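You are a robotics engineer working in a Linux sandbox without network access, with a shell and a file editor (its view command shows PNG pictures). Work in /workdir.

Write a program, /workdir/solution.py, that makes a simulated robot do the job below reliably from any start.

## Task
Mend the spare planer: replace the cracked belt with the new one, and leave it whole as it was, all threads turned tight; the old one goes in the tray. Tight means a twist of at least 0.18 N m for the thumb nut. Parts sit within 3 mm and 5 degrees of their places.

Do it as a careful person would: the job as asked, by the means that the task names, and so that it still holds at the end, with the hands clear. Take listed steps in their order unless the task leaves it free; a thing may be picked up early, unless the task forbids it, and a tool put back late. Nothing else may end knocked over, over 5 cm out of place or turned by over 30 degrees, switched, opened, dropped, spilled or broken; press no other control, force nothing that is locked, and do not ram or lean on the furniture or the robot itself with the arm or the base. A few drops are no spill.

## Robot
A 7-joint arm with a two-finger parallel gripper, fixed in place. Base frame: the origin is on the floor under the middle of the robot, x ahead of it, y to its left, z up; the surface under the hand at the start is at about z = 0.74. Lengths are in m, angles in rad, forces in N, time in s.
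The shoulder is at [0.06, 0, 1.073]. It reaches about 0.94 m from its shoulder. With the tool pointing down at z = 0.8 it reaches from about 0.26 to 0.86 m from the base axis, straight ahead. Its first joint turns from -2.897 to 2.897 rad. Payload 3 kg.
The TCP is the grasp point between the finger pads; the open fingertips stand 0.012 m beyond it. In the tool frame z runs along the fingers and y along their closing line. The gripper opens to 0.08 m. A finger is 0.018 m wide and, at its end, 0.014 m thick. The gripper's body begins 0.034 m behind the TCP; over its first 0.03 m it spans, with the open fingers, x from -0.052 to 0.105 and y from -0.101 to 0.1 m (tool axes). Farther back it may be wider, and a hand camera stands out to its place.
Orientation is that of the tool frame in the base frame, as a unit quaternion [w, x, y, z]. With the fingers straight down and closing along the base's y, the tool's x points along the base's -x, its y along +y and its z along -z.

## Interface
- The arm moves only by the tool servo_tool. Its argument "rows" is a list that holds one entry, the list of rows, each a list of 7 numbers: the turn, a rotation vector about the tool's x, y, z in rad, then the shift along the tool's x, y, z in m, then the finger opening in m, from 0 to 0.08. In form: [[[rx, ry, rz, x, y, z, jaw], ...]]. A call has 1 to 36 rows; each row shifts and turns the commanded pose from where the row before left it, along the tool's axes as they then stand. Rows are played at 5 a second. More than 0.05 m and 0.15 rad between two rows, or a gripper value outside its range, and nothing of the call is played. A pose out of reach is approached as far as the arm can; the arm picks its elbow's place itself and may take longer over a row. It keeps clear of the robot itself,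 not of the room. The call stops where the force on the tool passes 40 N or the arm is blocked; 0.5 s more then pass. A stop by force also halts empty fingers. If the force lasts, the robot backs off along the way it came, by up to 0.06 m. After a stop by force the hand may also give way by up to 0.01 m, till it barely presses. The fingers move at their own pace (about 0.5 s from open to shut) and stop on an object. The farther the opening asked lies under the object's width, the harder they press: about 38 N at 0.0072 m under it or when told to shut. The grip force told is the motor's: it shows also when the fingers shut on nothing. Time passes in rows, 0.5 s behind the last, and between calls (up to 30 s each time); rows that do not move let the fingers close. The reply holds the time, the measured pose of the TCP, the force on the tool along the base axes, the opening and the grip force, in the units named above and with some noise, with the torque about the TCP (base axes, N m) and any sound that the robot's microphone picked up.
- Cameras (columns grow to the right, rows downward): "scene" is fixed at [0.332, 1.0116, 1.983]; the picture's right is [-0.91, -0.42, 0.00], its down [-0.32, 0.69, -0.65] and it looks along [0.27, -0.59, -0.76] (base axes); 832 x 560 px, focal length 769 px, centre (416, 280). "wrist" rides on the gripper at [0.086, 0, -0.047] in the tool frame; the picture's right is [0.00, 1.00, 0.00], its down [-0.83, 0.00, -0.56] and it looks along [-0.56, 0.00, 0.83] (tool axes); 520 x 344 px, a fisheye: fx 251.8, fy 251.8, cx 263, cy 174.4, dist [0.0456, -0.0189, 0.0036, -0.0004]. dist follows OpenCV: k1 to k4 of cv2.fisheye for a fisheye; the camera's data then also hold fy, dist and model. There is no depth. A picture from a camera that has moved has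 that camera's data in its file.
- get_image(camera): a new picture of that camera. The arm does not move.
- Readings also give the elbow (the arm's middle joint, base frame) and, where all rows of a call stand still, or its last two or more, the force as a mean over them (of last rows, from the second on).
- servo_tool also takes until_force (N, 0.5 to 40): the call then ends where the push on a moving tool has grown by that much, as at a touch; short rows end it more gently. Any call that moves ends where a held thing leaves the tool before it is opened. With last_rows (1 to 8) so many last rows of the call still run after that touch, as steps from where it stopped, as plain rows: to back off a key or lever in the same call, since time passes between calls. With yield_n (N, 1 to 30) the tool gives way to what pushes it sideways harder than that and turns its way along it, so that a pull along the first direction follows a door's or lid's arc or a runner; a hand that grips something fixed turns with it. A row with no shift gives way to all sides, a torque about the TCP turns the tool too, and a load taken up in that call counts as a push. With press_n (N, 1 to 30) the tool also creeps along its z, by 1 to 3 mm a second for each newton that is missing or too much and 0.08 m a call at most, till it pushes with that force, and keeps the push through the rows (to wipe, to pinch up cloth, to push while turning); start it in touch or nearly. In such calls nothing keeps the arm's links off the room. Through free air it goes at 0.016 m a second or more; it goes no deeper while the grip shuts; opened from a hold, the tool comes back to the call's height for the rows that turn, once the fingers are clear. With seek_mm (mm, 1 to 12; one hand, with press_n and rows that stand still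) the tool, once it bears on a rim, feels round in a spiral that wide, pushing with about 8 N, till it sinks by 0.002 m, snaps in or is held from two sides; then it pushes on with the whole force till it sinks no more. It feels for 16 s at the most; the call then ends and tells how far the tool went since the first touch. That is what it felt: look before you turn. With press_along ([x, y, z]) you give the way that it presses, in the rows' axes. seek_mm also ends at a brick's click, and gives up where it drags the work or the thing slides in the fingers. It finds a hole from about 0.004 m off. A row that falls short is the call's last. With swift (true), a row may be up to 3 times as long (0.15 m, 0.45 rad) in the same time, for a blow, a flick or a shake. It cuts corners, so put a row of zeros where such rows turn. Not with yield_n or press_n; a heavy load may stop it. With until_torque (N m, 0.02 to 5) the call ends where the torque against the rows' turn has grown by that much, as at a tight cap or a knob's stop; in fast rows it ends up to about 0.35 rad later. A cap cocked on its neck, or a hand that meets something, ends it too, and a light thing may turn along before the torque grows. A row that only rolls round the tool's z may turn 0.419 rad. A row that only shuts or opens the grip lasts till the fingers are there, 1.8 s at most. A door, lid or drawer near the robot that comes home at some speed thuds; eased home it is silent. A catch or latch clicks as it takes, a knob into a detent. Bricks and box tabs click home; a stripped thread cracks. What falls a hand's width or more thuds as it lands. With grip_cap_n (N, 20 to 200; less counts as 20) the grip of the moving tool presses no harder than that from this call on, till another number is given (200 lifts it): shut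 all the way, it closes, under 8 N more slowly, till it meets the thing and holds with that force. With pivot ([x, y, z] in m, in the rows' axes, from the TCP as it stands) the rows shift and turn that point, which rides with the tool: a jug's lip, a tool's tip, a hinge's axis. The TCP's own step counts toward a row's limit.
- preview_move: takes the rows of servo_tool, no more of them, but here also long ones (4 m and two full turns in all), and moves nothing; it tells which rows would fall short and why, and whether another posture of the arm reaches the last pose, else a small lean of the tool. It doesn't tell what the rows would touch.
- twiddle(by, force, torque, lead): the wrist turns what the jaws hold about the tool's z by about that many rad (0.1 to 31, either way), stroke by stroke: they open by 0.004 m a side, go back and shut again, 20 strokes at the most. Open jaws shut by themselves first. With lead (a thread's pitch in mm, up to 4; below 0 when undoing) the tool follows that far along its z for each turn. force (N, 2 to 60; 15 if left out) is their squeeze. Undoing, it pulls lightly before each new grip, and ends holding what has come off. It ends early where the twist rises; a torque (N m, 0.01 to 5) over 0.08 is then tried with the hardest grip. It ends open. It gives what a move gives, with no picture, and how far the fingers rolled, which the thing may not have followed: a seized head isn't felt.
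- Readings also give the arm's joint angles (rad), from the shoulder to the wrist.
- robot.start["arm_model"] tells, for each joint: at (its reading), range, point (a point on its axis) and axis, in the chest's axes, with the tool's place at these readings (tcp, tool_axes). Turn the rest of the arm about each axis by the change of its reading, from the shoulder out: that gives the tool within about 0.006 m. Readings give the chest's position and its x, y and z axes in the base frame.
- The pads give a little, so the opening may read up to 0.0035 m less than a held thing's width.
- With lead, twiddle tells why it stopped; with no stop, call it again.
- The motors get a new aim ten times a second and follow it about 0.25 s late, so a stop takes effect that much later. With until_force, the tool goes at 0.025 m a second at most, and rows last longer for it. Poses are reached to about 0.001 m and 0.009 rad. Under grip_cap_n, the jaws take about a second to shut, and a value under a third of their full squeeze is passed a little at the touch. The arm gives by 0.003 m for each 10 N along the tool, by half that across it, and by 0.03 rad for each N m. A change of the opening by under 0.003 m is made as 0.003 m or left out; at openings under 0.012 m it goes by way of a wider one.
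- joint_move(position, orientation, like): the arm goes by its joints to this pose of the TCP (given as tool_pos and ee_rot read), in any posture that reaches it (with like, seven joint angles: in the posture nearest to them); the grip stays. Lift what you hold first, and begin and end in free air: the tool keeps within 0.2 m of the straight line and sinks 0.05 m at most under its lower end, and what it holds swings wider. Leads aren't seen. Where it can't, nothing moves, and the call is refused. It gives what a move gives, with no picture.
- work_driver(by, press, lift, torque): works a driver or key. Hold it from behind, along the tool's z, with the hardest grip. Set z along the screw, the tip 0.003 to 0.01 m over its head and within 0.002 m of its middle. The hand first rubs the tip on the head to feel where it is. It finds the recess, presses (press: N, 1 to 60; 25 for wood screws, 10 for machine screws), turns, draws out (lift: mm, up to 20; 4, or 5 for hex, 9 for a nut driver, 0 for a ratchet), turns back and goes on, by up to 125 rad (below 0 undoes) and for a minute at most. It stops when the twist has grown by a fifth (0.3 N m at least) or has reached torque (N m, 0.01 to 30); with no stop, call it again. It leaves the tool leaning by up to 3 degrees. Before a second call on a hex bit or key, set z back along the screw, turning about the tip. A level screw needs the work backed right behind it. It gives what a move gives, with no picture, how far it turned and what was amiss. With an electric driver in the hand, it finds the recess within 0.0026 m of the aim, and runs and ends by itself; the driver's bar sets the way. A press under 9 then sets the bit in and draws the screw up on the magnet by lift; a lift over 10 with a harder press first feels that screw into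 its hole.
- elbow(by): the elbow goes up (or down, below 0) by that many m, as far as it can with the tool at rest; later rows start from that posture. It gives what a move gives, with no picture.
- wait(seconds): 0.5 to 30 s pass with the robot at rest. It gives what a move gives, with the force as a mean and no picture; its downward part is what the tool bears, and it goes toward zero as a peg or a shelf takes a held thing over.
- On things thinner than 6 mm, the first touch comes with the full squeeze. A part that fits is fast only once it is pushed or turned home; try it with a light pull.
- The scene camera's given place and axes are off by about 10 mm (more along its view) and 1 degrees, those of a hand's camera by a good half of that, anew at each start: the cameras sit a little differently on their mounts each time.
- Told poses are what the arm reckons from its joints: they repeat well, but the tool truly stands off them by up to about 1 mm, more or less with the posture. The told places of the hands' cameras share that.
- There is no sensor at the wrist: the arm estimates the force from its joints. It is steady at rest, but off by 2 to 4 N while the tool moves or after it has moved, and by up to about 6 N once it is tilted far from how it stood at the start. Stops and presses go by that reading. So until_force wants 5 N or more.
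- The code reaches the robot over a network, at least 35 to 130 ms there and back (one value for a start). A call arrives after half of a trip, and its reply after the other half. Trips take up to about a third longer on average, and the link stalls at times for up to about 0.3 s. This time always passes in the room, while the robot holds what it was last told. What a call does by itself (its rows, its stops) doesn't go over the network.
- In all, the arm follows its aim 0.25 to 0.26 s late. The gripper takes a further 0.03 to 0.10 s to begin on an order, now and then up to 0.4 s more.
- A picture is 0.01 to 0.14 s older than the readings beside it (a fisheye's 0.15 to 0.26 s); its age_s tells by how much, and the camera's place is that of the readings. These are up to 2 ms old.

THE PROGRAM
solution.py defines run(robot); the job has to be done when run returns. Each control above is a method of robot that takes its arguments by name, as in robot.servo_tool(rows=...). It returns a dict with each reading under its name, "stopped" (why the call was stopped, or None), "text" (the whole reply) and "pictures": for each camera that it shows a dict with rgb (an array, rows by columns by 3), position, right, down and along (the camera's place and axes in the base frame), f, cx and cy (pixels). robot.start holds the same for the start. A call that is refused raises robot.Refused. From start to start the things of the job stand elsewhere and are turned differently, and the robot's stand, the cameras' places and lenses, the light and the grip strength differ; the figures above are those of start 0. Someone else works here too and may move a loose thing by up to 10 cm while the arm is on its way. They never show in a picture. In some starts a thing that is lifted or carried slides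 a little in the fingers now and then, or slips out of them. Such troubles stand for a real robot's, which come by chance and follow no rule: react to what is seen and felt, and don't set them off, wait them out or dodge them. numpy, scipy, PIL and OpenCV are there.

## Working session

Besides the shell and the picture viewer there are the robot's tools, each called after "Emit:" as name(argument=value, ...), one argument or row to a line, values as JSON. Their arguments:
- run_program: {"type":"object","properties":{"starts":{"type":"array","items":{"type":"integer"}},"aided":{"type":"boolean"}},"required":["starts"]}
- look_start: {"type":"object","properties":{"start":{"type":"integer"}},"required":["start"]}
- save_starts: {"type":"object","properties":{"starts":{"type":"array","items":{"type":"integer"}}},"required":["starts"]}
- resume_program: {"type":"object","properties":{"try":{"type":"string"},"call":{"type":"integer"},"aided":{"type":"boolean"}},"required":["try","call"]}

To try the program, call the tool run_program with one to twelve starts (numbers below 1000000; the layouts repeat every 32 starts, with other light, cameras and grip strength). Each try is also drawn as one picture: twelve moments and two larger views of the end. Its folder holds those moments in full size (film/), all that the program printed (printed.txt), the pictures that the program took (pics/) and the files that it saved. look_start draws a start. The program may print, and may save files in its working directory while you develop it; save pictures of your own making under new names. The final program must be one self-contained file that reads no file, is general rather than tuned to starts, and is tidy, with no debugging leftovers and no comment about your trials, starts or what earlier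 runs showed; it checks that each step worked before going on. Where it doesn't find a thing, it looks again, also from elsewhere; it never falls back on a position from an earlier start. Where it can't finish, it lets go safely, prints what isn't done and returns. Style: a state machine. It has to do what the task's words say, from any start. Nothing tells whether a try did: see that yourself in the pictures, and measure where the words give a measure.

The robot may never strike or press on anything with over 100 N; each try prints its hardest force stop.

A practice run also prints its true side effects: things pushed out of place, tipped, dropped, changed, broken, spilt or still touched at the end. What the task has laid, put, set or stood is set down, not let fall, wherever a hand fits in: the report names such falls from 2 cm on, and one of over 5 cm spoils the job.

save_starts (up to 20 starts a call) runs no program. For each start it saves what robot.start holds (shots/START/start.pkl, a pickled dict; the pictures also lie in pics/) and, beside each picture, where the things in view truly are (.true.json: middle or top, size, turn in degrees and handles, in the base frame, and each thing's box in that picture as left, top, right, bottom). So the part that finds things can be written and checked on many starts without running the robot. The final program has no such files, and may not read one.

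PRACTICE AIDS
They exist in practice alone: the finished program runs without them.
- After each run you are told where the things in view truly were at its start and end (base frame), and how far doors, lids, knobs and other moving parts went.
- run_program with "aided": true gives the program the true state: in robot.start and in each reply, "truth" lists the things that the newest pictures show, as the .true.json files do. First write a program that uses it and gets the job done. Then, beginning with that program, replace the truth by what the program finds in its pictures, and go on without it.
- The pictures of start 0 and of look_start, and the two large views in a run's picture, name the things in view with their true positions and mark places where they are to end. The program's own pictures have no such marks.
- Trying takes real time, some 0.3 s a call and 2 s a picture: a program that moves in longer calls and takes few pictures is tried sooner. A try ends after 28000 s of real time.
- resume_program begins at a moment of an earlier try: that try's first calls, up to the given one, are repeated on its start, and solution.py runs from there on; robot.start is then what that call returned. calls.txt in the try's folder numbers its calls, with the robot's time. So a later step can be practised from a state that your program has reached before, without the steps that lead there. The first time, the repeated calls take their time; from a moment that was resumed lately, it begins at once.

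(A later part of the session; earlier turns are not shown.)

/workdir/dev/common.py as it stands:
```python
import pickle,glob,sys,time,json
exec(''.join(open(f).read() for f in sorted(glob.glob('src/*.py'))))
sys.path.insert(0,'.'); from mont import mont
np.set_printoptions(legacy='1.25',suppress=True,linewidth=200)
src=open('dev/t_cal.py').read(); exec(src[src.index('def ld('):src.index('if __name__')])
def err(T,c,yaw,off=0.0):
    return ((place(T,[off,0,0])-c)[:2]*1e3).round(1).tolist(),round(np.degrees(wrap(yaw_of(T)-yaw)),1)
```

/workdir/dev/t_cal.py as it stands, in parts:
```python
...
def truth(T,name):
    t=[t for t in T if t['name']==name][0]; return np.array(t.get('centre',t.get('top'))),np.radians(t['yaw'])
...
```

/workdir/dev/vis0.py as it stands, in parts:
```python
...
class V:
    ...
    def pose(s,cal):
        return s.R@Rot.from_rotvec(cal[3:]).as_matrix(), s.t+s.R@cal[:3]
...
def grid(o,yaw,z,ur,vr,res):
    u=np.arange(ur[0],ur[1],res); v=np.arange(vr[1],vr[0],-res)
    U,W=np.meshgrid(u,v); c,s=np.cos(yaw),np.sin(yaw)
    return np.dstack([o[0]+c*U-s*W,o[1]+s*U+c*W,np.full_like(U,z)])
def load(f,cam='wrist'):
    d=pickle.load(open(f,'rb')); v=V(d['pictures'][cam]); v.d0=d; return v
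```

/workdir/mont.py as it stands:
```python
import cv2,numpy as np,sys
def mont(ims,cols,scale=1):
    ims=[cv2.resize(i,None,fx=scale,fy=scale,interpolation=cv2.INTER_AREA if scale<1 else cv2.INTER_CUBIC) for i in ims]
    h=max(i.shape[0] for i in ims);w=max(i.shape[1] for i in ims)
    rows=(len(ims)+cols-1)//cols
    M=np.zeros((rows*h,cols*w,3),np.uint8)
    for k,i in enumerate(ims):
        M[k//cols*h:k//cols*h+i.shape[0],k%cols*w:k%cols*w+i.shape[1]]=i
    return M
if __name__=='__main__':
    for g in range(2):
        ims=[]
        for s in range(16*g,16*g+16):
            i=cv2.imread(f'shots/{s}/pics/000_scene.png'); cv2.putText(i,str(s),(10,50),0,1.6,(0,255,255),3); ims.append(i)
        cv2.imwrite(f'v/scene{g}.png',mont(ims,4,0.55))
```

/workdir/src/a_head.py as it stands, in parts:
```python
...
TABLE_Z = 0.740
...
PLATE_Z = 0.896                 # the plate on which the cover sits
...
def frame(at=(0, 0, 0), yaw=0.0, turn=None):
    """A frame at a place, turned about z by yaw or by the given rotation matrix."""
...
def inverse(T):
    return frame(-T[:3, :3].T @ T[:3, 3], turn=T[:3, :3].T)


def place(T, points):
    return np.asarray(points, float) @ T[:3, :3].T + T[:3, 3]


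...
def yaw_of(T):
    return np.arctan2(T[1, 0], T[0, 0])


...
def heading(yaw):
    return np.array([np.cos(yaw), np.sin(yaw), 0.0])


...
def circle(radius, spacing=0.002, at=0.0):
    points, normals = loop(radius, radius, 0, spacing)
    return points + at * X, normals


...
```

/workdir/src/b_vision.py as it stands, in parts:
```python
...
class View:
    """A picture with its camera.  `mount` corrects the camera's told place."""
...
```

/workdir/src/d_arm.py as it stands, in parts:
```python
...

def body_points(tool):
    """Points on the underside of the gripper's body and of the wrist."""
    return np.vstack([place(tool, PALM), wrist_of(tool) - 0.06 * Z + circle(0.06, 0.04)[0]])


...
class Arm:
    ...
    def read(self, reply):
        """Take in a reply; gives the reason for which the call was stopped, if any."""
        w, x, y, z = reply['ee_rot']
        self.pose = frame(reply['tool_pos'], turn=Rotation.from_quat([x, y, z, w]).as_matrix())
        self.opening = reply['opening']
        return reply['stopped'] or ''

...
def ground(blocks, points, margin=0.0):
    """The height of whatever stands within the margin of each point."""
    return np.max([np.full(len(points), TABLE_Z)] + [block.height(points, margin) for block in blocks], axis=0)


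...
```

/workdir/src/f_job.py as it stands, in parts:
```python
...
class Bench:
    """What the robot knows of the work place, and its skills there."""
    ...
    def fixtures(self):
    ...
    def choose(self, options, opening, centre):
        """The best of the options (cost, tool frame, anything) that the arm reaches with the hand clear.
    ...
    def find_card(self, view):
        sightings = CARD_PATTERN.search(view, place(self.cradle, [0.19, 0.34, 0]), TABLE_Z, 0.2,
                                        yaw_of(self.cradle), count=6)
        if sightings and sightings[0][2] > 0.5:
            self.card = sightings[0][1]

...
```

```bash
            raise Trouble('the drive is not where it was')
        self.drive = pose

    def sight(self, view, part, centre, radius):
        """The pose in which the view shows a loose part, or None."""
        fixtures, sightings = self.fixtures(), []
        for level in (TABLE_Z, PLATE_Z + 0.01):
            for merit, pose, backed in part.pattern.search(view, centre, level, radius):
                under = ground(fixtures, pose[None, :3, 3])[0]
                if backed > part.credible and abs(under - level) < 0.035:
                    sightings.append((merit, len(sightings), pose))
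        return max(sightings)[2] if sightings else None

    def locate(self, part):
        """Search for a loose part: where it was last, then from all round the cradle."""
        points = [place(self.cradle, [*spot, 0]) for spot in LOOKOUTS]
        if part.pose is not None:
            last = lifted(part.pose, TABLE_Z)[:3, 3]
            points = [last] + sorted(points, key=lambda point: np.linalg.norm(point - last))
        part.lost, part.fitted = True, False
        for point in points:
            pose = self.sight(self.look_at(point, 0.22), part, point, 0.25)
            if pose is not None:
                part.pose, part.lost = pose, False
                return
        raise Trouble(f'the {part.name} is not to be seen')

    def review(self, part):
        """Look at a part from where the hand is; search for it if it is gone."""
        view = self.arm.look()
        if part.fitted:
            self.review_drive([view])
            part.pose = self.seat(part)
            return
        pose, backed = fit([view], part.shape, part.pose, FLAT, (12, 8, 5, 3, 2, 2))
        if backed > part.credible:
            part.pose = pose
        else:
            self.locate(part)

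    def inspect(self, part):
        """See how the held part lies in the fingers, where it can slide and swivel."""
        view = self.arm.look()
        mask = 'lens' if part is self.nut else 'clear'
        spread = (0.01, 0, 0.01, 0, 0, 0) if part is self.nut else (0.01, 0, 0.01, 0, 0.15, 0.05)
        fits = [fit([view], part.shape, view.tool @ twist(nudge) @ part.grip, spread, (14, 10, 6, 4, 3, 2, 2),
                    mask, view.tool)
                for nudge in [np.zeros(6)] + [sign * step for sign in (-1, 1) for step in
                                              (np.r_[0.008, 0, 0, 0, 0, 0], np.r_[0, 0, 0, 0, 0.2, 0])]]
        pose, backed = max(fits, key=lambda found: found[1])
        pose, backed = fits[0] if fits[0][1] > backed - 0.1 else (pose, backed)
        if backed > part.credible:
            part.grip = inverse(view.tool) @ pose
        return view

    def is_seated(self, part):
        """Whether views from three sides show the part in its place on the drive."""
        views = self.views_of_drive(CHECK_VIEWS)
        part.pose, backed = fit(views, part.shape, self.seat(part), LEVEL if part is self.nut else LOOSE,
                                (12, 8, 5, 3, 2, 2))
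        step = untwist(inverse(self.seat(part)) @ part.pose)
        part.lost = backed < part.credible
        part.fitted = (not part.lost and np.hypot(*step[:2]) < 0.003 and abs(step[2]) < 0.002
                       and (part is self.nut or np.linalg.norm(step[3:]) < 0.05))
        if part.fitted:
            self.review_drive(views)
        return part.fitted

    # -- handling

    def come_over(self, part):
        """Hover over the best hold of the part until it lies as expected; gives the hold."""
        self.arm.jaw = part.opening
        if part.fitted:
            part.pose = self.seat(part)
        elif part.pose is None or part.lost:
            self.locate(part)
        for _ in range(5):
            holds = [hold for hold in part.holds if hold.cost < 0.5 or not part.fitted]
            tool, hold = self.choose([(hold.cost, part.pose @ hold.tool, hold) for hold in holds],
                                     part.opening, part.pose[:3, 3])
            hover = drawn_in(shifted(tool, HOVER * Z))
            self.travel(hover)
            self.review(part)
            distance, angle = apart(tool, part.pose @ hold.tool)
            if distance < 0.006 and angle < 0.06 and apart(hover, self.arm.aim)[0] < 0.005:
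                return hold
        raise Trouble(f'the {part.name} does not stay where it is seen')

    def go_round(self, part, hold):
        """Lower the open fingers round the part."""
        tool = part.pose @ hold.tool
        self.arm.move(shifted(tool, 0.028 * Z), 0.01)
        if self.arm.feel_down(tool, 8) > 0.003:
            raise Trouble(f'the fingers came down on something at the {part.name}')

    def shut_on(self, part, grip):
        self.arm.grip(0.0)
        if not part.width[0] < self.arm.opening < part.width[1]:
            self.arm.grip(part.opening)
            raise Trouble(f'the fingers have not got the {part.name}')
        self.held, part.grip, part.fitted = part, grip, False
        self.arm.least_opening = part.width[0]

    def take(self, part):
        hold = self.come_over(part)
        self.go_round(part, hold)
        self.shut_on(part, hold.grip)
        self.arm.rise(0.02, 0.004)
        self.arm.rise(0.025)

    def let_go(self):
        part, self.held = self.held, None
        part.pose = self.arm.pose @ part.grip
        self.arm.grip(part.opening)
        self.arm.rise(HOVER)

    def lay_options(self, part, targets, leans):
        """Tool frames that lay the held part at the targets (cost, pose), level or leaning outward."""
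        options = []
        for cost, target in targets:
            level = target @ inverse(part.grip)
            axis = np.cross(heading(azimuth(level[:3, 3])), Z)
            for lean in np.radians(leans):
                tool = frame(level[:3, 3], turn=Rotation.from_rotvec(lean * axis).as_matrix() @ level[:3, :3])
                points = np.vstack([place(tool @ part.grip, part.points), finger_points(tool, part.opening)])
                options.append((cost + 8 * abs(lean), resting(tool, points, target[2, 3]), target))
        return options

    def lay_down(self, part, targets, leans):
        """Set the held part down at the best of the targets and let go of it."""
        centre = np.mean([target[:3, 3] for _, target in targets], axis=0)
        tool, target = self.choose(self.lay_options(part, targets, leans), part.opening, centre)
        self.travel(drawn_in(shifted(tool, 0.05 * Z)))
        self.inspect(part)
        targets = [(cost + 5 * apart(target, other)[0] + apart(target, other)[1], other) for cost, other in targets]
        tool, target = self.choose(self.lay_options(part, targets, leans), part.opening, centre)
        self.travel(drawn_in(shifted(tool, 0.05 * Z)))
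        self.arm.move(shifted(tool, 0.03 * Z), 0.01)
        if self.arm.feel_down(shifted(tool, -0.001 * Z), 6) > 0.012:
            raise Trouble(f'something is in the way of the {part.name}')
        self.let_go()
        part.pose = frame([*part.pose[:2, 3], target[2, 3]], yaw_of(part.pose))
        self.review(part)

    def park(self, part):
        """Lay the held part on bare table in front of the cradle."""
        wish = np.array([-0.165, -0.13 if part is self.cover else 0.0 if part is self.nut else 0.1])
        blocks, targets = self.blocks(), []
        for x in (-0.145, -0.165, -0.19):
            for y in np.arange(-0.25, 0.26, 0.04):
                for yaw in np.radians(range(0, 360, 30)):
                    target = self.cradle @ frame([x, y, 0], yaw)
                    points = place(target, part.points)
                    if ground(blocks, points, 0.035).max() > TABLE_Z:
                        continue
                    around = place(target, 1.3 * part.points * [1, 1, 0])[None]
                    bare = self.table_view.read(self.table_view.map('table'), self.table_view.project(around)).mean()
                    askew = 0.0 if part is self.nut else abs(np.sin(yaw))
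                    targets.append((5 * np.linalg.norm([x, y] - wish) + 3 * (1 - bare) + 0.5 * askew, target))
        if not targets:
            raise Trouble('there is no free place on the table')
        self.lay_down(part, sorted(targets, key=lambda target: target[0])[:120], (0, -12, 12))

    def in_tray(self, points):
        """How far the points keep inside the tray's walls."""
        inside = place(inverse(self.tray), points)[:, :2]
        return (np.array(TRAY_SIZE[:2]) / 2 - 0.003 - np.abs(inside)).min()

    def scrap(self, part):
        """Lay the held part in the tray."""
        points = np.vstack([part.points, finger_points(inverse(part.grip), part.opening)])
        targets = []
        for x in np.arange(-0.03, 0.031, 0.01):
            for y in np.arange(-0.03, 0.031, 0.01):
                for yaw in np.radians(range(0, 360, 15)):
                    target = lifted(self.tray, TRAY_FLOOR_Z) @ frame([x, y, 0], yaw)
                    gap = self.in_tray(place(target, points))
                    if gap > 0.006:
                        targets.append((0.012 / gap, target))
        self.lay_down(part, targets, (0, 5, 10, 15))

    def put_on(self, part, fall):
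        """Bring the held part down onto the drive from `fall` over its seat; gives the height that is left."""
        def goal():
            turn = yaw_of(self.cradle) - yaw_of(self.drive @ inverse(part.grip) @ DOWN) if part is self.nut else 0.0
            return self.seat(part) @ frame(yaw=turn) @ inverse(part.grip)

        self.travel(shifted(goal(), (fall + 0.02) * Z))
        self.inspect(part)
        if not self.is_held_well(part):
            raise Trouble(f'the {part.name} has moved in the fingers')
        tool = goal()
        self.arm.move(shifted(tool, fall * Z), 0.005)
        left = self.arm.feel_down(shifted(tool, -0.0005 * Z), 6, 0.002)
        for radius in (3, 5):
            if left > (0.0085 if part is self.nut and radius > 3 else 0.002):
                self.arm.feel_round(radius)
                left = self.arm.pose[2, 3] - tool[2, 3]
        return left

    def is_held_well(self, part):
        """Whether the part lies so in the hand that it can be put on the drive."""
        tool = inverse(part.grip)
        x, y, z = tool[:3, 3]
        if part is self.new_belt:
            placed = abs(x - PINCH_AT) < 0.0025 and 0.0125 < z < 0.019
        else:
            placed = abs(x if part is self.cover else np.hypot(x, y)) < (0.012 if part is self.cover else 0.004) \
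                and 0.013 < z < 0.022
        return placed and tilt_of(tool @ DOWN) < np.radians(4)


# ------------------------------------------------------------------------------ the job

class State(Enum):
    SURVEY = 'find the planer, the tray and the new belt'
    UNSCREW_NUT = 'take off the thumb nut'
    PARK_NUT = 'lay the thumb nut aside'
    LIFT_COVER = 'take off the belt cover'
    PARK_COVER = 'lay the belt cover aside'
    PULL_OLD_BELT = 'take off the cracked belt'
    SCRAP_OLD_BELT = 'lay the cracked belt in the tray'
    TAKE_NEW_BELT = 'take the new belt'
    FIT_NEW_BELT = 'put the new belt on the pulleys'
    TAKE_COVER = 'take the belt cover'
    FIT_COVER = 'put the belt cover back'
    TAKE_NUT = 'take the thumb nut'
    START_NUT = 'put the thumb nut on its stud'
    TIGHTEN_NUT = 'turn the thumb nut tight'
    DONE = 'done'


# Where the job goes on after trouble in a state that begins with a part in the hand.
FALL_BACK = {State.PARK_NUT: State.UNSCREW_NUT, State.PARK_COVER: State.LIFT_COVER,
             State.SCRAP_OLD_BELT: State.PULL_OLD_BELT, State.FIT_NEW_BELT: State.TAKE_NEW_BELT,
             State.FIT_COVER: State.TAKE_COVER, State.START_NUT: State.TAKE_NUT, State.TIGHTEN_NUT: State.TAKE_NUT}
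MOST_VISITS = 7
TIGHT = 0.35            # N m asked of the wrist, whose reading is rough


class Job(Bench):
    """The state machine.  Each state has a method of its name that gives the next state."""

    def run(self):
        state, visits = State.SURVEY, Counter()
        while state is not State.DONE and visits[state] < MOST_VISITS:
            visits[state] += 1
            try:
                state = getattr(self, state.name.lower())()
            except (Trouble, self.robot.Refused) as trouble:
                print(f'Trouble in "{state.value}": {trouble}')
                self.free_hand(isinstance(trouble, Slipped))
                state = FALL_BACK.get(state, state)
        self.withdraw()
        steps = list(State)
        undone = [step.value for step in steps[steps.index(state):-1]]
        print('Not done: ' + '; '.join(undone) if undone else 'The planer has its new belt.')

    def free_hand(self, slipped):
        """After trouble: get clear, and lay down what is still held."""
        for _ in range(3):
            try:
                if slipped and self.held is not None:
                    self.held.pose, self.held.lost = self.arm.pose @ self.held.grip, True
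                    self.held = None
                self.arm.rise(0.04)
                if self.held is not None:
                    self.park(self.held)
                return
            except (Trouble, self.robot.Refused) as trouble:
                slipped = isinstance(trouble, Slipped)

    def withdraw(self):
        """End with an empty hand, well over the work."""
        try:
            if self.held is not None:
                self.arm.feel_down(lifted(self.arm.aim, TABLE_Z), 6)
                self.let_go()
            self.arm.move(drawn_in(lifted(self.arm.aim, max(self.arm.aim[2, 3], PLATE_Z + 0.2))))
        except (Trouble, self.robot.Refused) as trouble:
            print(f'Trouble in getting clear: {trouble}')

    def is_aside(self, part):
        """Whether a part that has been off the drive lies on the table, out of the way."""
        if part.lost:
            self.locate(part)
        return not part.fitted and part.pose[2, 3] < TABLE_Z + 0.002

    def survey(self):
        self.drive = None
        self.find_planer()
        self.calibrate_camera()
        self.find_card(self.look_at(place(self.cradle, [0.0, 0.3, 0]), 0.28))
        self.locate(self.new_belt)
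        self.table_view = self.look_at(place(self.cradle, [-0.17, 0.0, 0]), 0.3)
        self.find_tray()
        return State.UNSCREW_NUT

    def unscrew_nut(self):
        if self.is_aside(self.nut):
            return State.LIFT_COVER
        if not self.nut.fitted:
            self.take(self.nut)
            return State.PARK_NUT
        hold = self.come_over(self.nut)
        self.go_round(self.nut, hold)
        for _ in range(6):
            stop, _ = self.arm.twiddle(by=-31, force=20, torque=0.8, lead=-1)
            if 'come off' in stop:
                self.shut_on(self.nut, hold.grip)
                self.arm.rise(0.02, 0.004)
                return State.PARK_NUT
        raise Trouble('the thumb nut does not come off')

    def park_nut(self):
        self.park(self.nut)
        return State.LIFT_COVER if self.is_aside(self.nut) else State.UNSCREW_NUT

    def lift_cover(self):
        if self.is_aside(self.cover):
            return State.PULL_OLD_BELT
        self.take(self.cover)
        return State.PARK_COVER

    def park_cover(self):
        self.park(self.cover)
        return State.PULL_OLD_BELT if self.is_aside(self.cover) else State.LIFT_COVER

    def is_scrapped(self):
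        part = self.old_belt
        if part.lost:
            self.locate(part)
        return not part.fitted and self.in_tray(place(part.pose, part.points)) > -0.003

    def pull_old_belt(self):
        if self.is_scrapped():
            return State.TAKE_NEW_BELT
        self.take(self.old_belt)
        return State.SCRAP_OLD_BELT

    def scrap_old_belt(self):
        self.find_tray()
        self.scrap(self.old_belt)
        return State.TAKE_NEW_BELT if self.is_scrapped() else State.PULL_OLD_BELT

    def take_for_fitting(self, part):
        """Take a part; if only an awkward hold reaches it, lay it in the open and take it anew."""
        for _ in range(3):
            self.take(part)
            if self.is_held_well(part):
                return
            self.park(part)
        raise Trouble(f'the {part.name} cannot be held well')

    def take_new_belt(self):
        self.take_for_fitting(self.new_belt)
        return State.FIT_NEW_BELT

    def fit_new_belt(self):
        if self.put_on(self.new_belt, 0.02) > 0.007:
            raise Trouble('the new belt does not go over the pulleys')
        self.let_go()
        return State.TAKE_COVER if self.is_seated(self.new_belt) else State.TAKE_NEW_BELT

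    def take_cover(self):
        self.take_for_fitting(self.cover)
        return State.FIT_COVER

    def fit_cover(self):
        if self.put_on(self.cover, 0.028) > 0.006:
            raise Trouble('the belt cover does not go over the drive')
        self.let_go()
        return State.TAKE_NUT if self.is_seated(self.cover) else State.TAKE_COVER

    def take_nut(self):
        self.take_for_fitting(self.nut)
        return State.START_NUT

    def start_nut(self):
        if self.put_on(self.nut, 0.018) > 0.0085:
            raise Trouble('the thumb nut does not find its stud')
        self.held, self.arm.least_opening, self.nut.fitted = None, None, True
        return State.TIGHTEN_NUT

    def tighten_nut(self):
        lowest = PLATE_Z + NUT_SEAT + 0.0145
        tight = 0
        for _ in range(8):
            if self.arm.pose[2, 3] < lowest:
                self.arm.move(lifted(self.arm.aim, lowest + 0.001))
            stop, rolled = self.arm.twiddle(by=3 if tight else 31, force=30, torque=TIGHT, lead=1)
            tight = tight + 1 if 'torque asked' in stop else 0
            if tight == 2:
                break
        self.arm.grip(self.nut.opening)
        self.arm.rise(HOVER)
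        if not self.is_seated(self.nut) or tight < 2:
            raise Trouble('the thumb nut is not tight')
        return State.DONE


def run(robot):
    Job(robot).run()
EOF
sed -i 's/^import cv2$/from collections import Counter\nfrom enum import Enum\n\nimport cv2/' src/a_head.py
cat > dev/z_debug.py <<'EOF'


# ======== dev only
import pickle, time, traceback
np.set_printoptions(legacy='1.25', suppress=True, linewidth=250)
_log = None
def log(*a):
    global _log
    if _log is None: _log = open('log.txt', 'w')
    print(*a, file=_log, flush=True)
def _f(T): return f"[{T[0,3]*1e3:.1f} {T[1,3]*1e3:.1f} {T[2,3]*1e3:.1f} yaw {np.degrees(yaw_of(T)):.1f} tilt {np.degrees(tilt_of(T)):.1f}]" if T is not None else None
def _t(T):
    p = posture(T); return f"[{p[0]*1e3:.1f} {p[1]*1e3:.1f} {p[2]*1e3:.1f} yaw {np.degrees(p[3]):.1f} lean {np.degrees(p[4:]).round(1)}]"
class Spy:
    def __init__(s, r): s.r = r; s.start = r.start; s.Refused = r.Refused; s.n = 0; s.truth = {}
    def __getattr__(s, name):
        def call(**k):
            rep = getattr(s.r, name)(**k); s.n += 1
            if 'truth' in rep:
                s.truth = {t['name']: t for t in rep['truth']}
            if name == 'get_image':
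                log(f'  #{s.n} pic', [(n, t['centre'], t.get('yaw'), t.get('tilt')) for n, t in s.truth.items() if n in ('belt', 'cracked belt', 'belt cover', 'thumb nut')] or '')
            elif name == 'preview_move':
                if 'short' in rep['text']: log(f'  #{s.n} preview', rep['text'][:200])
            else:
                extra = [l[:170] for l in rep['text'].split('\n') if not l.startswith(('elbow', 'chest', 'time_s', 'tool_pos', 'ee_rot', 'force', 'mean f', 'ft_t', 'opening', 'finger_f', 'joint'))]
                opt = {a: b for a, b in k.items() if a != 'rows'}
                if name != 'wait' or extra: log(f"  #{s.n} {name[:5]} {len(k['rows'][0]) if 'rows' in k else ''} {opt or ''} t={rep['time_s']} p={rep['tool_pos']} F={rep['force']} w={rep['opening']}", *extra)
            return rep
        return call
def _wrap(cls, name, show):
    old = getattr(cls, name)
    def new(self, *a, **k):
        try: r = old(self, *a, **k)
        except Trouble as e:
            log(f'! {name}: {e}'); raise
        log(f'> {name}', show(self, r, *a)); return r
    setattr(cls, name, new)
_fit = fit
_last = [0]
def fit(*a, **k):
    r = _fit(*a, **k); _last[0] = round(r[1], 2); return r
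_wrap(Bench, 'find_planer', lambda s, r: _f(s.drive))
_wrap(Bench, 'calibrate_camera', lambda s, r: (_f(s.drive), (untwist(s.arm.mount) * [1e3, 1e3, 1e3, 57.3, 57.3, 57.3]).round(1)))
_wrap(Bench, 'find_card', lambda s, r, v: _f(s.card))
_wrap(Bench, 'find_tray', lambda s, r: _f(s.tray))
_wrap(Bench, 'review_drive', lambda s, r, v: (_f(s.drive), _last[0]))
_wrap(Bench, 'locate', lambda s, r, p: (p.name, _f(p.pose)))
_wrap(Bench, 'review', lambda s, r, p: (p.name, _f(p.pose), _last[0]))
_wrap(Bench, 'inspect', lambda s, r, p: (p.name, 'tool on part', _t(inverse(p.grip)), 'part', _f(s.arm.pose @ p.grip), round(support([r], p.shape, r.tool @ p.grip, 'lens' if p is s.nut else 'clear'), 2)))
_wrap(Bench, 'is_seated', lambda s, r, p: (p.name, r, _f(p.pose), _f(s.seat(p))))
_wrap(Bench, 'choose', lambda s, r, *a: (_t(r[0]), round(stretch(r[0]), 3), getattr(r[1], 'cost', '')))
_wrap(Bench, 'put_on', lambda s, r, p, f: (p.name, round(r * 1e3, 1)))
def _state(name):
    old = getattr(Job, name)
    def new(self):
        log(f'=== {name} (call {self.robot.n}, cpu {time.process_time():.0f})')
        pickle.dump(self.snapshot(), open(f'state_{self.robot.n:04d}_{name}.pkl', 'wb'))
        return old(self)
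    setattr(Job, name, new)
def _snap(s):
    return dict(drive=s.drive, tray=s.tray, card=s.card, mount=s.arm.mount, parts=[(p.pose, p.lost, p.fitted, p.grip) for p in s.parts], held=None if s.held is None else s.parts.index(s.held), jaw=s.arm.jaw)
Job.snapshot = _snap
for _s in list(State)[:-1]: _state(_s.name.lower())
_look = Arm.look
def _keep(self):
    self.settle(self.robot.wait(seconds=0.5))
    picture = self.robot.get_image(camera='wrist')['pictures']['wrist']
    d = dict(picture); d['rgb'] = cv2.imencode('.png', np.asarray(picture['rgb'], np.uint8))[1]
    pickle.dump((d, self.mount, self.pose, self.opening, self.robot.truth), open(f'view_{self.robot.n:04d}.pkl', 'wb'))
    return View(picture, self.mount, self.pose, self.opening)
Arm.look = _keep
def run(robot):
    try: Job(Spy(robot)).run()
    except Exception:
        log(traceback.format_exc()); raise
EOF
cat > build.sh <<'EOF'
#!/bin/bash
# build.sh [dev]
cd /workdir; if [ "$1" = dev ]; then cat src/*.py dev/z_debug.py > solution.py; else cat src/*.py > solution.py; fi; python3 -c "import ast;ast.parse(open('solution.py').read())" && wc -l solution.py
EOF
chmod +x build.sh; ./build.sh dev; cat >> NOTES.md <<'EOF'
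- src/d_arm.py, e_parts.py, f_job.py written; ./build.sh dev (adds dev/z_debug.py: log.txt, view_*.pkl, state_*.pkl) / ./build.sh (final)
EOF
cat > dev/t_plan.py <<'EOF'
exec(open('dev/common.py').read())
class R:
    start=dict(ee_rot=[0,0,1,0],tool_pos=[.5,0,1.1],opening=.08,stopped=None)
    def preview_move(s,rows): return dict(text='')
for s in range(32):
    T=json.load(open(f'shots/{s}/pics/000_scene.true.json'))['things']
    n,ny=truth(T,'thumb nut'); _,cy=truth(T,'belt cover'); b,by=truth(T,'belt'); t,ty=truth(T,'service scrap')
    B=Bench(R()); B.drive=frame([*n[:2],PLATE_Z],cy+np.pi); B.tray=frame([*t[:2],TABLE_Z],ty+np.pi/2)
    B.find_card(View(pickle.load(open(f'shots/{s}/start.pkl','rb'))['pictures']['scene']))
    p=B.new_belt; p.pose=frame([*b[:2],TABLE_Z],by+np.pi)@frame([.003,0,0]); t0=time.time()
    try:
        tool,h=B.choose([(h.cost,p.pose@h.tool,h) for h in p.holds],p.opening,p.pose[:3,3]); o=f'cost {h.cost:.2f} at {(h.tool[:3,3]*1e3).round()} lean {np.degrees(tilt_of(tool@DOWN)):.0f} st {stretch(tool):.3f}'
    except Trouble as e: o=str(e)
    p=B.old_belt; p.pose=B.seat(p); p.fitted=False; B.held=p
    for h in [h for h in p.holds if h.cost<.5]:
        p.grip=h.grip
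        def lay(part,targets,leans):
            global o
            try:
                tool,tg=B.choose(B.lay_options(part,targets,leans),part.opening,B.tray[:3,3]); o+=f' | lean {np.degrees(tilt_of(tool@DOWN)):.0f} gap {B.in_tray(place(tg,part.points))*1e3:.0f} st {stretch(tool):.3f}'
            except Trouble as e: o+=' | none'
        B.lay_down=lay; B.scrap(p)
    print(s,o,round(time.time()-t0,1))
EOF
python3 dev/t_plan.py
```

```text
1490 solution.py
0 cost 0.00 at [ 18. -15.  14.] lean 0 st 0.645 | lean 0 gap 21 st 0.651 | lean 0 gap 22 st 0.606 | lean 0 gap 13 st 0.607 | lean 0 gap 24 st 0.657 0.4
1 cost 2.57 at [18. 15. 19.] lean 13 st 0.694 | lean 0 gap 16 st 0.684 | lean 0 gap 22 st 0.651 | lean 0 gap 13 st 0.653 | lean 0 gap 22 st 0.651 0.5
2 cost 4.78 at [ 0. 16. 20.] lean 33 st 0.702 | lean 0 gap 16 st 0.687 | lean 0 gap 22 st 0.654 | lean 0 gap 13 st 0.674 | lean 0 gap 26 st 0.663 0.5
3 cost 0.16 at [ 18. -15.  14.] lean 0 st 0.697 | lean 5 gap 16 st 0.706 | lean 0 gap 22 st 0.693 | lean 0 gap 11 st 0.685 | lean 0 gap 22 st 0.693 0.5
4 cost 2.50 at [-58.  -5.  14.] lean 0 st 0.638 | none | lean 15 gap 17 st 0.697 | lean 10 gap 6 st 0.705 | lean 15 gap 12 st 0.704 0.7
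5 cost 2.83 at [18. 15. 20.] lean 19 st 0.683 | lean 5 gap 16 st 0.704 | lean 0 gap 22 st 0.690 | lean 0 gap 13 st 0.691 | lean 0 gap 22 st 0.690 0.6
6 cost 1.00 at [-34.  19.  14.] lean 0 st 0.679 | lean 5 gap 11 st 0.693 | lean 5 gap 22 st 0.699 | lean 0 gap 11 st 0.706 | lean 0 gap 12 st 0.707 0.5
7 cost 0.00 at [18. 15. 14.] lean 0 st 0.628 | lean 0 gap 16 st 0.702 | lean 0 gap 22 st 0.671 | lean 0 gap 13 st 0.672 | lean 0 gap 22 st 0.671 0.4
8 cost 1.00 at [-18. -17.  14.] lean 0 st 0.664 | lean 0 gap 21 st 0.670 | lean 0 gap 22 st 0.626 | lean 0 gap 13 st 0.627 | lean 0 gap 24 st 0.676 0.4
9 cost 0.00 at [ 18. -15.  14.] lean 0 st 0.653 | none | lean 10 gap 9 st 0.707 | lean 10 gap 6 st 0.699 | lean 15 gap 12 st 0.698 0.5
10 cost 1.16 at [ 30. -14.  14.] lean 0 st 0.696 | lean 0 gap 16 st 0.702 | lean 0 gap 22 st 0.671 | lean 0 gap 13 st 0.672 | lean 0 gap 22 st 0.671 0.5
11 cost 0.00 at [18. 15. 14.] lean 0 st 0.641 | lean 5 gap 16 st 0.706 | lean 0 gap 22 st 0.693 | lean 0 gap 11 st 0.685 | lean 0 gap 22 st 0.693 0.5
12 cost 0.16 at [ 18. -15.  14.] lean 0 st 0.451 | lean 0 gap 16 st 0.705 | lean 0 gap 22 st 0.676 | lean 0 gap 13 st 0.675 | lean 0 gap 22 st 0.676 0.4
13 cost 0.16 at [ 18. -15.  14.] lean 0 st 0.523 | lean 10 gap 6 st 0.695 | lean 5 gap 9 st 0.693 | lean 5 gap 13 st 0.701 | lean 5 gap 12 st 0.692 0.7
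14 cost 0.00 at [ 18. -15.  14.] lean 0 st 0.695 | lean 0 gap 16 st 0.702 | lean 0 gap 22 st 0.671 | lean 0 gap 13 st 0.672 | lean 0 gap 22 st 0.671 0.4
15 cost 0.00 at [ 18. -15.  14.] lean 0 st 0.652 | lean 0 gap 16 st 0.684 | lean 0 gap 22 st 0.651 | lean 0 gap 13 st 0.653 | lean 0 gap 22 st 0.651 0.4
16 cost 0.00 at [ 18. -15.  14.] lean 0 st 0.698 | lean 5 gap 11 st 0.693 | lean 5 gap 22 st 0.699 | lean 0 gap 11 st 0.706 | lean 0 gap 12 st 0.707 0.6
17 cost 0.16 at [ 18. -15.  14.] lean 0 st 0.696 | lean 0 gap 16 st 0.705 | lean 0 gap 22 st 0.676 | lean 0 gap 13 st 0.675 | lean 0 gap 22 st 0.676 0.4
18 cost 2.50 at [-58.  -5.  14.] lean 0 st 0.511 | lean 0 gap 16 st 0.684 | lean 0 gap 22 st 0.651 | lean 0 gap 13 st 0.653 | lean 0 gap 22 st 0.651 0.6
19 cost 2.10 at [18. 15. 18.] lean 9 st 0.692 | lean 0 gap 21 st 0.670 | lean 0 gap 22 st 0.622 | lean 0 gap 26 st 0.631 | lean 0 gap 24 st 0.677 0.4
20 cost 3.62 at [ 18. -15.  20.] lean 33 st 0.640 | lean 0 gap 11 st 0.691 | lean 0 gap 22 st 0.698 | lean 0 gap 11 st 0.687 | lean 0 gap 12 st 0.688 0.8
21 cost 0.00 at [18. 15. 14.] lean 0 st 0.623 | lean 0 gap 16 st 0.702 | lean 0 gap 22 st 0.671 | lean 0 gap 13 st 0.672 | lean 0 gap 22 st 0.671 0.4
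22 cost 1.00 at [-34. -19.  14.] lean 0 st 0.704 | lean 0 gap 11 st 0.691 | lean 0 gap 22 st 0.698 | lean 0 gap 11 st 0.687 | lean 0 gap 12 st 0.688 0.4
23 cost 1.00 at [-34.  19.  14.] lean 0 st 0.688 | lean 0 gap 16 st 0.702 | lean 0 gap 22 st 0.671 | lean 0 gap 13 st 0.672 | lean 0 gap 22 st 0.671 0.4
24 cost 0.00 at [ 18. -15.  14.] lean 0 st 0.650 | lean 5 gap 16 st 0.704 | lean 0 gap 22 st 0.690 | lean 0 gap 13 st 0.691 | lean 0 gap 22 st 0.690 0.5
25 cost 1.16 at [  0. -16.  14.] lean 0 st 0.601 | lean 0 gap 26 st 0.688 | lean 0 gap 22 st 0.650 | lean 0 gap 13 st 0.650 | lean 0 gap 22 st 0.650 0.4
26 cost 1.00 at [-18. -17.  14.] lean 0 st 0.706 | lean 5 gap 16 st 0.704 | lean 0 gap 22 st 0.690 | lean 0 gap 13 st 0.691 | lean 0 gap 22 st 0.690 0.6
27 cost 0.16 at [ 18. -15.  14.] lean 0 st 0.674 | lean 0 gap 16 st 0.687 | lean 0 gap 22 st 0.654 | lean 0 gap 13 st 0.674 | lean 0 gap 22 st 0.654 0.4
28 there is no way for the hand to get there | none | lean 15 gap 17 st 0.703 | lean 15 gap 6 st 0.696 | lean 15 gap 14 st 0.705 0.7
29 cost 2.50 at [-58.  -5.  14.] lean 0 st 0.557 | lean 0 gap 11 st 0.691 | lean 0 gap 22 st 0.698 | lean 0 gap 11 st 0.687 | lean 0 gap 12 st 0.688 0.7
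30 cost 0.00 at [18. 15. 14.] lean 0 st 0.670 | lean 10 gap 6 st 0.695 | lean 5 gap 9 st 0.693 | lean 5 gap 13 st 0.701 | lean 5 gap 12 st 0.692 0.7
31 cost 3.83 at [-34.  19.  17.] lean 32 st 0.688 | lean 0 gap 21 st 0.670 | lean 0 gap 22 st 0.622 | lean 0 gap 26 st 0.631 | lean 0 gap 24 st 0.677 0.4
```

```bash
cd /workdir; ls runs/008_start0/film runs/009_start28/film; python3 - <<'EOF'
import cv2,glob
from mont import mont
fs=sorted(glob.glob('runs/009_start28/film/*'))
print(cv2.imread(fs[0]).shape)
cv2.imwrite('v/a.png',mont([cv2.imread(f) for f in fs[2:12:2]+fs[-1:]],2,0.9))
EOF
```

```text
runs/008_start0/film:
00_217s.png
01_228s.png
02_240s.png
03_254s.png
04_269s.png
05_284s.png
06_302s.png
07_318s.png
08_379s.png
09_438s.png
10_473s.png
11_474s.png

runs/009_start28/film:
00_0s.png
01_7s.png
02_13s.png
03_18s.png
04_26s.png
05_31s.png
06_31s.png
07_36s.png
08_43s.png
09_49s.png
10_55s.png
11_59s.png
(400, 640, 3)
```

View /workdir/v/a.png

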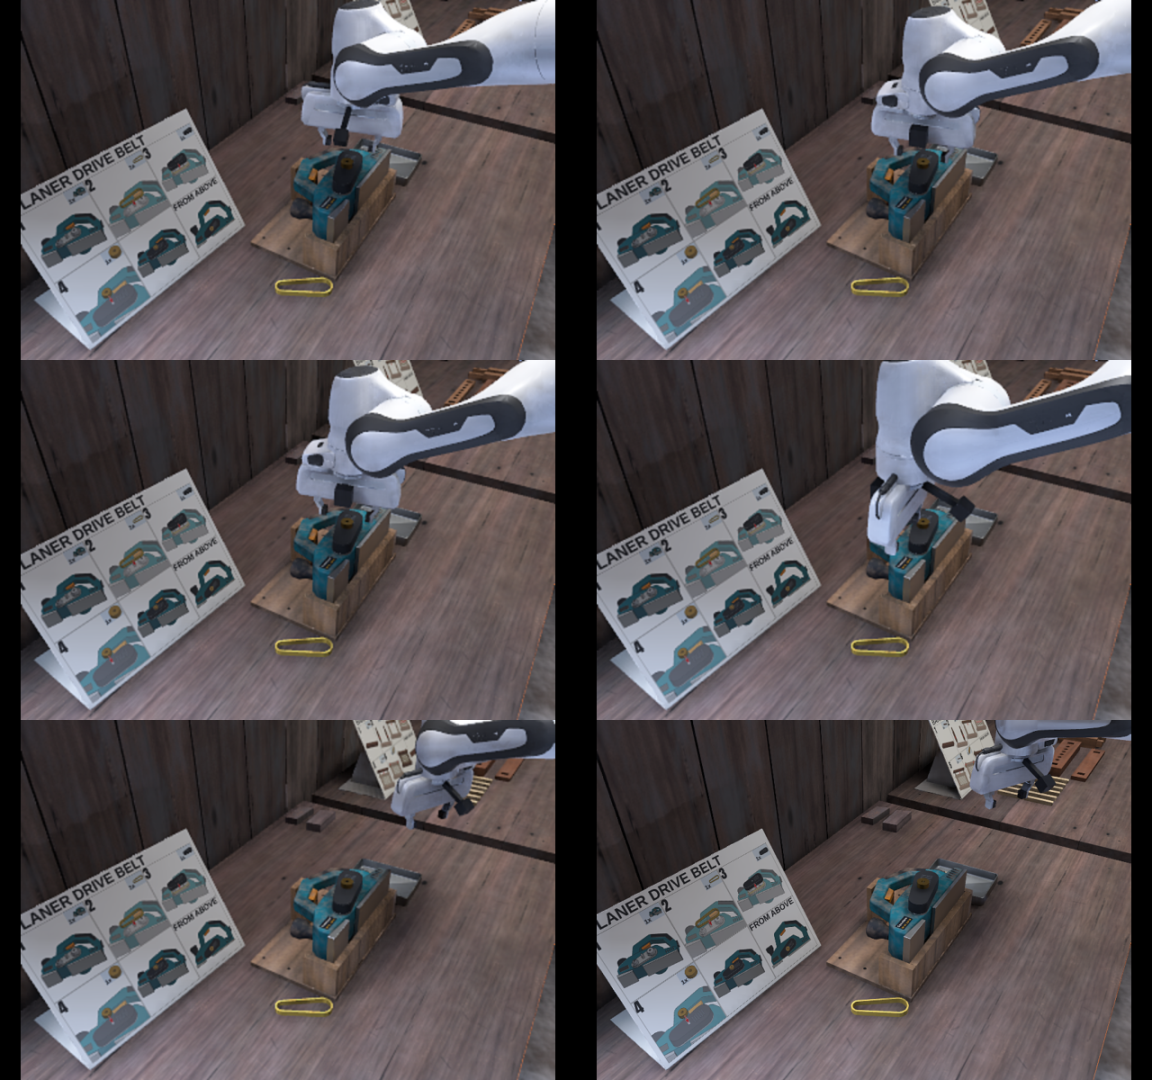

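```bash
cd /workdir; python3 - <<'EOF'
p='src/d_arm.py'; s=open(p).read()
a=s.index('PALM = '); b=s.index('def body_points')
s=s[:a]+'''def grid(x0, x1, y0, y1, z):
    return [(x, y, z) for x in np.linspace(x0, x1, int((x1 - x0) / 0.02) + 2)
            for y in np.linspace(y0, y1, int((y1 - y0) / 0.02) + 2)]


# The gripper's body, the stalk with the camera across it, and the flange over both.
PALM = np.vstack([grid(-0.036, 0.036, -0.101, 0.101, z) + grid(-0.052, 0.105, -0.03, 0.03, z) for z in (-0.034, -0.07)]
                 + [circle(0.085, 0.03)[0] - 0.11 * Z])


'''+s[b:]
open(p,'w').write(s)
EOF
python3 dev/t_plan.py | cut -c1-150
cat > dev/t_plan2.py <<'EOF'
exec(open('dev/common.py').read())
class R:
    start=dict(ee_rot=[0,0,1,0],tool_pos=[.5,0,1.1],opening=.08,stopped=None)
    def preview_move(s,rows): return dict(text='')
rng=np.random.default_rng(0); res=[]
for s in range(32):
    T=json.load(open(f'shots/{s}/pics/000_scene.true.json'))['things']
    n,ny=truth(T,'thumb nut'); _,cy=truth(T,'belt cover'); b,by=truth(T,'belt'); t,ty=truth(T,'service scrap')
    B=Bench(R()); B.drive=frame([*n[:2],PLATE_Z],cy+np.pi); B.tray=frame([*t[:2],TABLE_Z],ty+np.pi/2)
    B.find_card(View(pickle.load(open(f'shots/{s}/start.pkl','rb'))['pictures']['scene']))
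    p=B.new_belt; k=0
    while k<6:
        p.pose=frame(np.r_[b[:2],TABLE_Z]+rng.uniform(.04,.1)*heading(rng.uniform(0,7)),by+np.pi+rng.normal(0,.4))
        if ground(B.fixtures(),place(p.pose,p.points),.008).max()>TABLE_Z: continue
        k+=1
        try: tool,h=B.choose([(h.cost,p.pose@h.tool,h) for h in p.holds],p.opening,p.pose[:3,3]); res.append(h.cost)
        except Trouble as e:
            res.append(99); q=inverse(B.cradle)@p.pose; print(s,'fail r %.3f'%np.hypot(p.pose[0,3]-.06,p.pose[1,3]),(q[:2,3]*1e3).round(),np.degrees(yaw_of(q)).round(), 'card',None if B.card is None else (place(inverse(B.card),p.pose[:3,3])[:2]*1e3).round())
res=np.array(res); print(len(res),[(c,(res<c).mean().round(2)) for c in (.5,1.5,2.4,3.5,50)])
EOF
python3 dev/t_plan2.py
```

```text
0 cost 0.00 at [ 18. -15.  14.] lean 0 st 0.645 | lean 0 gap 24 st 0.657 | lean 0 gap 13 st 0.600 | lean 0 gap 17 st 0.643 | lean 0 gap 17 st 0.643 0.
1 cost 1.89 at [18. 15. 17.] lean 17 st 0.682 | lean 0 gap 16 st 0.684 | lean 0 gap 13 st 0.646 | lean 0 gap 17 st 0.689 | lean 0 gap 17 st 0.689 0.4
2 cost 3.83 at [-34.  19.  20.] lean 19 st 0.696 | lean 0 gap 16 st 0.687 | lean 0 gap 22 st 0.663 | lean 0 gap 17 st 0.692 | lean 0 gap 21 st 0.667 0
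3 cost 0.00 at [ 18. -15.  14.] lean 0 st 0.697 | lean 0 gap 13 st 0.687 | lean 0 gap 13 st 0.687 | lean 0 gap 13 st 0.685 | lean 0 gap 22 st 0.693 0.
4 cost 4.39 at [-58.  -5.  17.] lean 17 st 0.651 | lean 15 gap 13 st 0.695 | lean 15 gap 12 st 0.705 | lean 15 gap 13 st 0.701 | lean 15 gap 11 st 0.7
5 cost 0.00 at [18. 15. 14.] lean 0 st 0.656 | lean 0 gap 13 st 0.693 | lean 0 gap 13 st 0.684 | lean 0 gap 13 st 0.682 | lean 0 gap 22 st 0.690 0.3
6 cost 1.00 at [-34.  19.  14.] lean 0 st 0.679 | lean 0 gap 9 st 0.705 | lean 0 gap 17 st 0.703 | lean 0 gap 14 st 0.706 | lean 0 gap 14 st 0.706 0.4
7 cost 0.00 at [18. 15. 14.] lean 0 st 0.628 | lean 0 gap 13 st 0.665 | lean 0 gap 13 st 0.665 | lean 0 gap 21 st 0.683 | lean 0 gap 21 st 0.683 0.3
8 cost 0.00 at [ 18. -15.  14.] lean 0 st 0.667 | lean 0 gap 24 st 0.676 | lean 0 gap 13 st 0.621 | lean 0 gap 17 st 0.680 | lean 0 gap 17 st 0.680 0.
9 cost 0.00 at [ 18. -15.  14.] lean 0 st 0.653 | lean 10 gap 9 st 0.707 | lean 10 gap 9 st 0.707 | lean 10 gap 11 st 0.707 | lean 10 gap 11 st 0.707 
10 cost 0.00 at [ 18. -15.  14.] lean 0 st 0.702 | lean 0 gap 13 st 0.665 | lean 0 gap 13 st 0.665 | lean 0 gap 21 st 0.683 | lean 0 gap 21 st 0.683 0
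11 cost 0.00 at [18. 15. 14.] lean 0 st 0.641 | lean 0 gap 13 st 0.687 | lean 0 gap 13 st 0.687 | lean 0 gap 13 st 0.685 | lean 0 gap 22 st 0.693 0.3
12 cost 0.16 at [ 18. -15.  14.] lean 0 st 0.451 | lean 0 gap 13 st 0.686 | lean 0 gap 13 st 0.670 | lean 0 gap 21 st 0.687 | lean 0 gap 21 st 0.687 0
13 cost 0.16 at [ 18. -15.  14.] lean 0 st 0.523 | lean 0 gap 13 st 0.703 | lean 0 gap 17 st 0.706 | lean 0 gap 9 st 0.696 | lean 5 gap 11 st 0.693 0.
14 cost 0.00 at [ 18. -15.  14.] lean 0 st 0.695 | lean 0 gap 13 st 0.665 | lean 0 gap 13 st 0.665 | lean 0 gap 21 st 0.683 | lean 0 gap 21 st 0.683 0
15 cost 0.00 at [ 18. -15.  14.] lean 0 st 0.652 | lean 0 gap 16 st 0.684 | lean 0 gap 13 st 0.646 | lean 0 gap 17 st 0.689 | lean 0 gap 17 st 0.689 0
16 cost 0.00 at [ 18. -15.  14.] lean 0 st 0.698 | lean 0 gap 9 st 0.705 | lean 0 gap 17 st 0.703 | lean 0 gap 14 st 0.706 | lean 0 gap 14 st 0.706 0.
17 cost 0.16 at [18. 15. 14.] lean 0 st 0.668 | lean 0 gap 13 st 0.686 | lean 0 gap 13 st 0.670 | lean 0 gap 21 st 0.687 | lean 0 gap 21 st 0.687 0.3
18 cost 2.50 at [-58.  -5.  14.] lean 0 st 0.511 | lean 0 gap 16 st 0.684 | lean 0 gap 13 st 0.646 | lean 0 gap 17 st 0.689 | lean 0 gap 17 st 0.689 0
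19 cost 2.10 at [18. 15. 18.] lean 9 st 0.692 | lean 0 gap 24 st 0.677 | lean 0 gap 13 st 0.616 | lean 0 gap 17 st 0.661 | lean 0 gap 17 st 0.661 0.3
20 cost 1.00 at [30. 14. 14.] lean 0 st 0.650 | lean 0 gap 6 st 0.689 | lean 0 gap 13 st 0.692 | lean 0 gap 13 st 0.690 | lean 0 gap 14 st 0.687 0.4
21 cost 0.00 at [18. 15. 14.] lean 0 st 0.623 | lean 0 gap 13 st 0.665 | lean 0 gap 13 st 0.665 | lean 0 gap 21 st 0.683 | lean 0 gap 21 st 0.683 0.3
22 cost 1.00 at [-34. -19.  14.] lean 0 st 0.704 | lean 0 gap 6 st 0.689 | lean 0 gap 13 st 0.692 | lean 0 gap 13 st 0.690 | lean 0 gap 14 st 0.687 0.
23 cost 1.00 at [-34.  19.  14.] lean 0 st 0.688 | lean 0 gap 13 st 0.665 | lean 0 gap 13 st 0.665 | lean 0 gap 21 st 0.683 | lean 0 gap 21 st 0.683 0
24 cost 0.00 at [ 18. -15.  14.] lean 0 st 0.650 | lean 0 gap 13 st 0.693 | lean 0 gap 13 st 0.684 | lean 0 gap 13 st 0.682 | lean 0 gap 22 st 0.690 0
25 cost 1.16 at [  0. -16.  14.] lean 0 st 0.601 | lean 0 gap 26 st 0.688 | lean 0 gap 13 st 0.644 | lean 0 gap 17 st 0.685 | lean 0 gap 17 st 0.685 0
26 cost 1.00 at [-18. -17.  14.] lean 0 st 0.706 | lean 0 gap 13 st 0.693 | lean 0 gap 13 st 0.684 | lean 0 gap 13 st 0.682 | lean 0 gap 22 st 0.690 0
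27 cost 0.16 at [ 18. -15.  14.] lean 0 st 0.674 | lean 0 gap 16 st 0.687 | lean 0 gap 22 st 0.663 | lean 0 gap 17 st 0.692 | lean 0 gap 21 st 0.667 0
28 there is no way for the hand to get there | lean 15 gap 13 st 0.701 | lean 15 gap 6 st 0.705 | lean 15 gap 13 st 0.706 | lean 10 gap 9 st 0.706 0.7
29 cost 3.62 at [18. 15. 20.] lean 33 st 0.646 | lean 0 gap 6 st 0.689 | lean 0 gap 13 st 0.692 | lean 0 gap 13 st 0.690 | lean 0 gap 14 st 0.687 0.5
30 cost 0.00 at [18. 15. 14.] lean 0 st 0.670 | lean 0 gap 13 st 0.703 | lean 0 gap 17 st 0.706 | lean 0 gap 9 st 0.696 | lean 5 gap 11 st 0.693 0.4
31 cost 3.83 at [-34.  19.  17.] lean 32 st 0.688 | lean 0 gap 24 st 0.677 | lean 0 gap 13 st 0.616 | lean 0 gap 17 st 0.661 | lean 0 gap 17 st 0.661 
1 fail r 0.703 [-18. 192.] 14.0 card [-258. -178.]
2 fail r 0.865 [116. 213.] 53.0 card [-64. -64.]
2 fail r 0.929 [154. 292.] 85.0 card [-26.  15.]
2 fail r 0.914 [121. 327.] 39.0 card [-60.  50.]
3 fail r 0.821 [126. 208.] -175.0 card [ -78. -160.]
3 fail r 0.802 [107. 207.] 167.0 card [ -97. -159.]
5 fail r 0.807 [ 84. 213.] 34.0 card [-93. -89.]
8 fail r 0.850 [153. 340.] -90.0 card [-38. -83.]
10 fail r 0.854 [142. 236.] 106.0 card None
10 fail r 0.860 [138. 272.] 89.0 card None
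19 fail r 0.847 [ 68. 258.] 94.0 card [-179.  -82.]
19 fail r 0.862 [ 80. 270.] 97.0 card [-167.  -71.]
19 fail r 0.862 [ 68. 290.] 107.0 card [-176.  -49.]
20 fail r 0.836 [ 68. 206.] 161.0 card [-136.  -77.]
22 fail r 0.858 [ 34. 353.] -89.0 card None
31 fail r 0.925 [ 59. 419.] 36.0 card [-92.  60.]
192 [(0.5, 0.49), (1.5, 0.64), (2.4, 0.71), (3.5, 0.84), (50, 0.92)]
```

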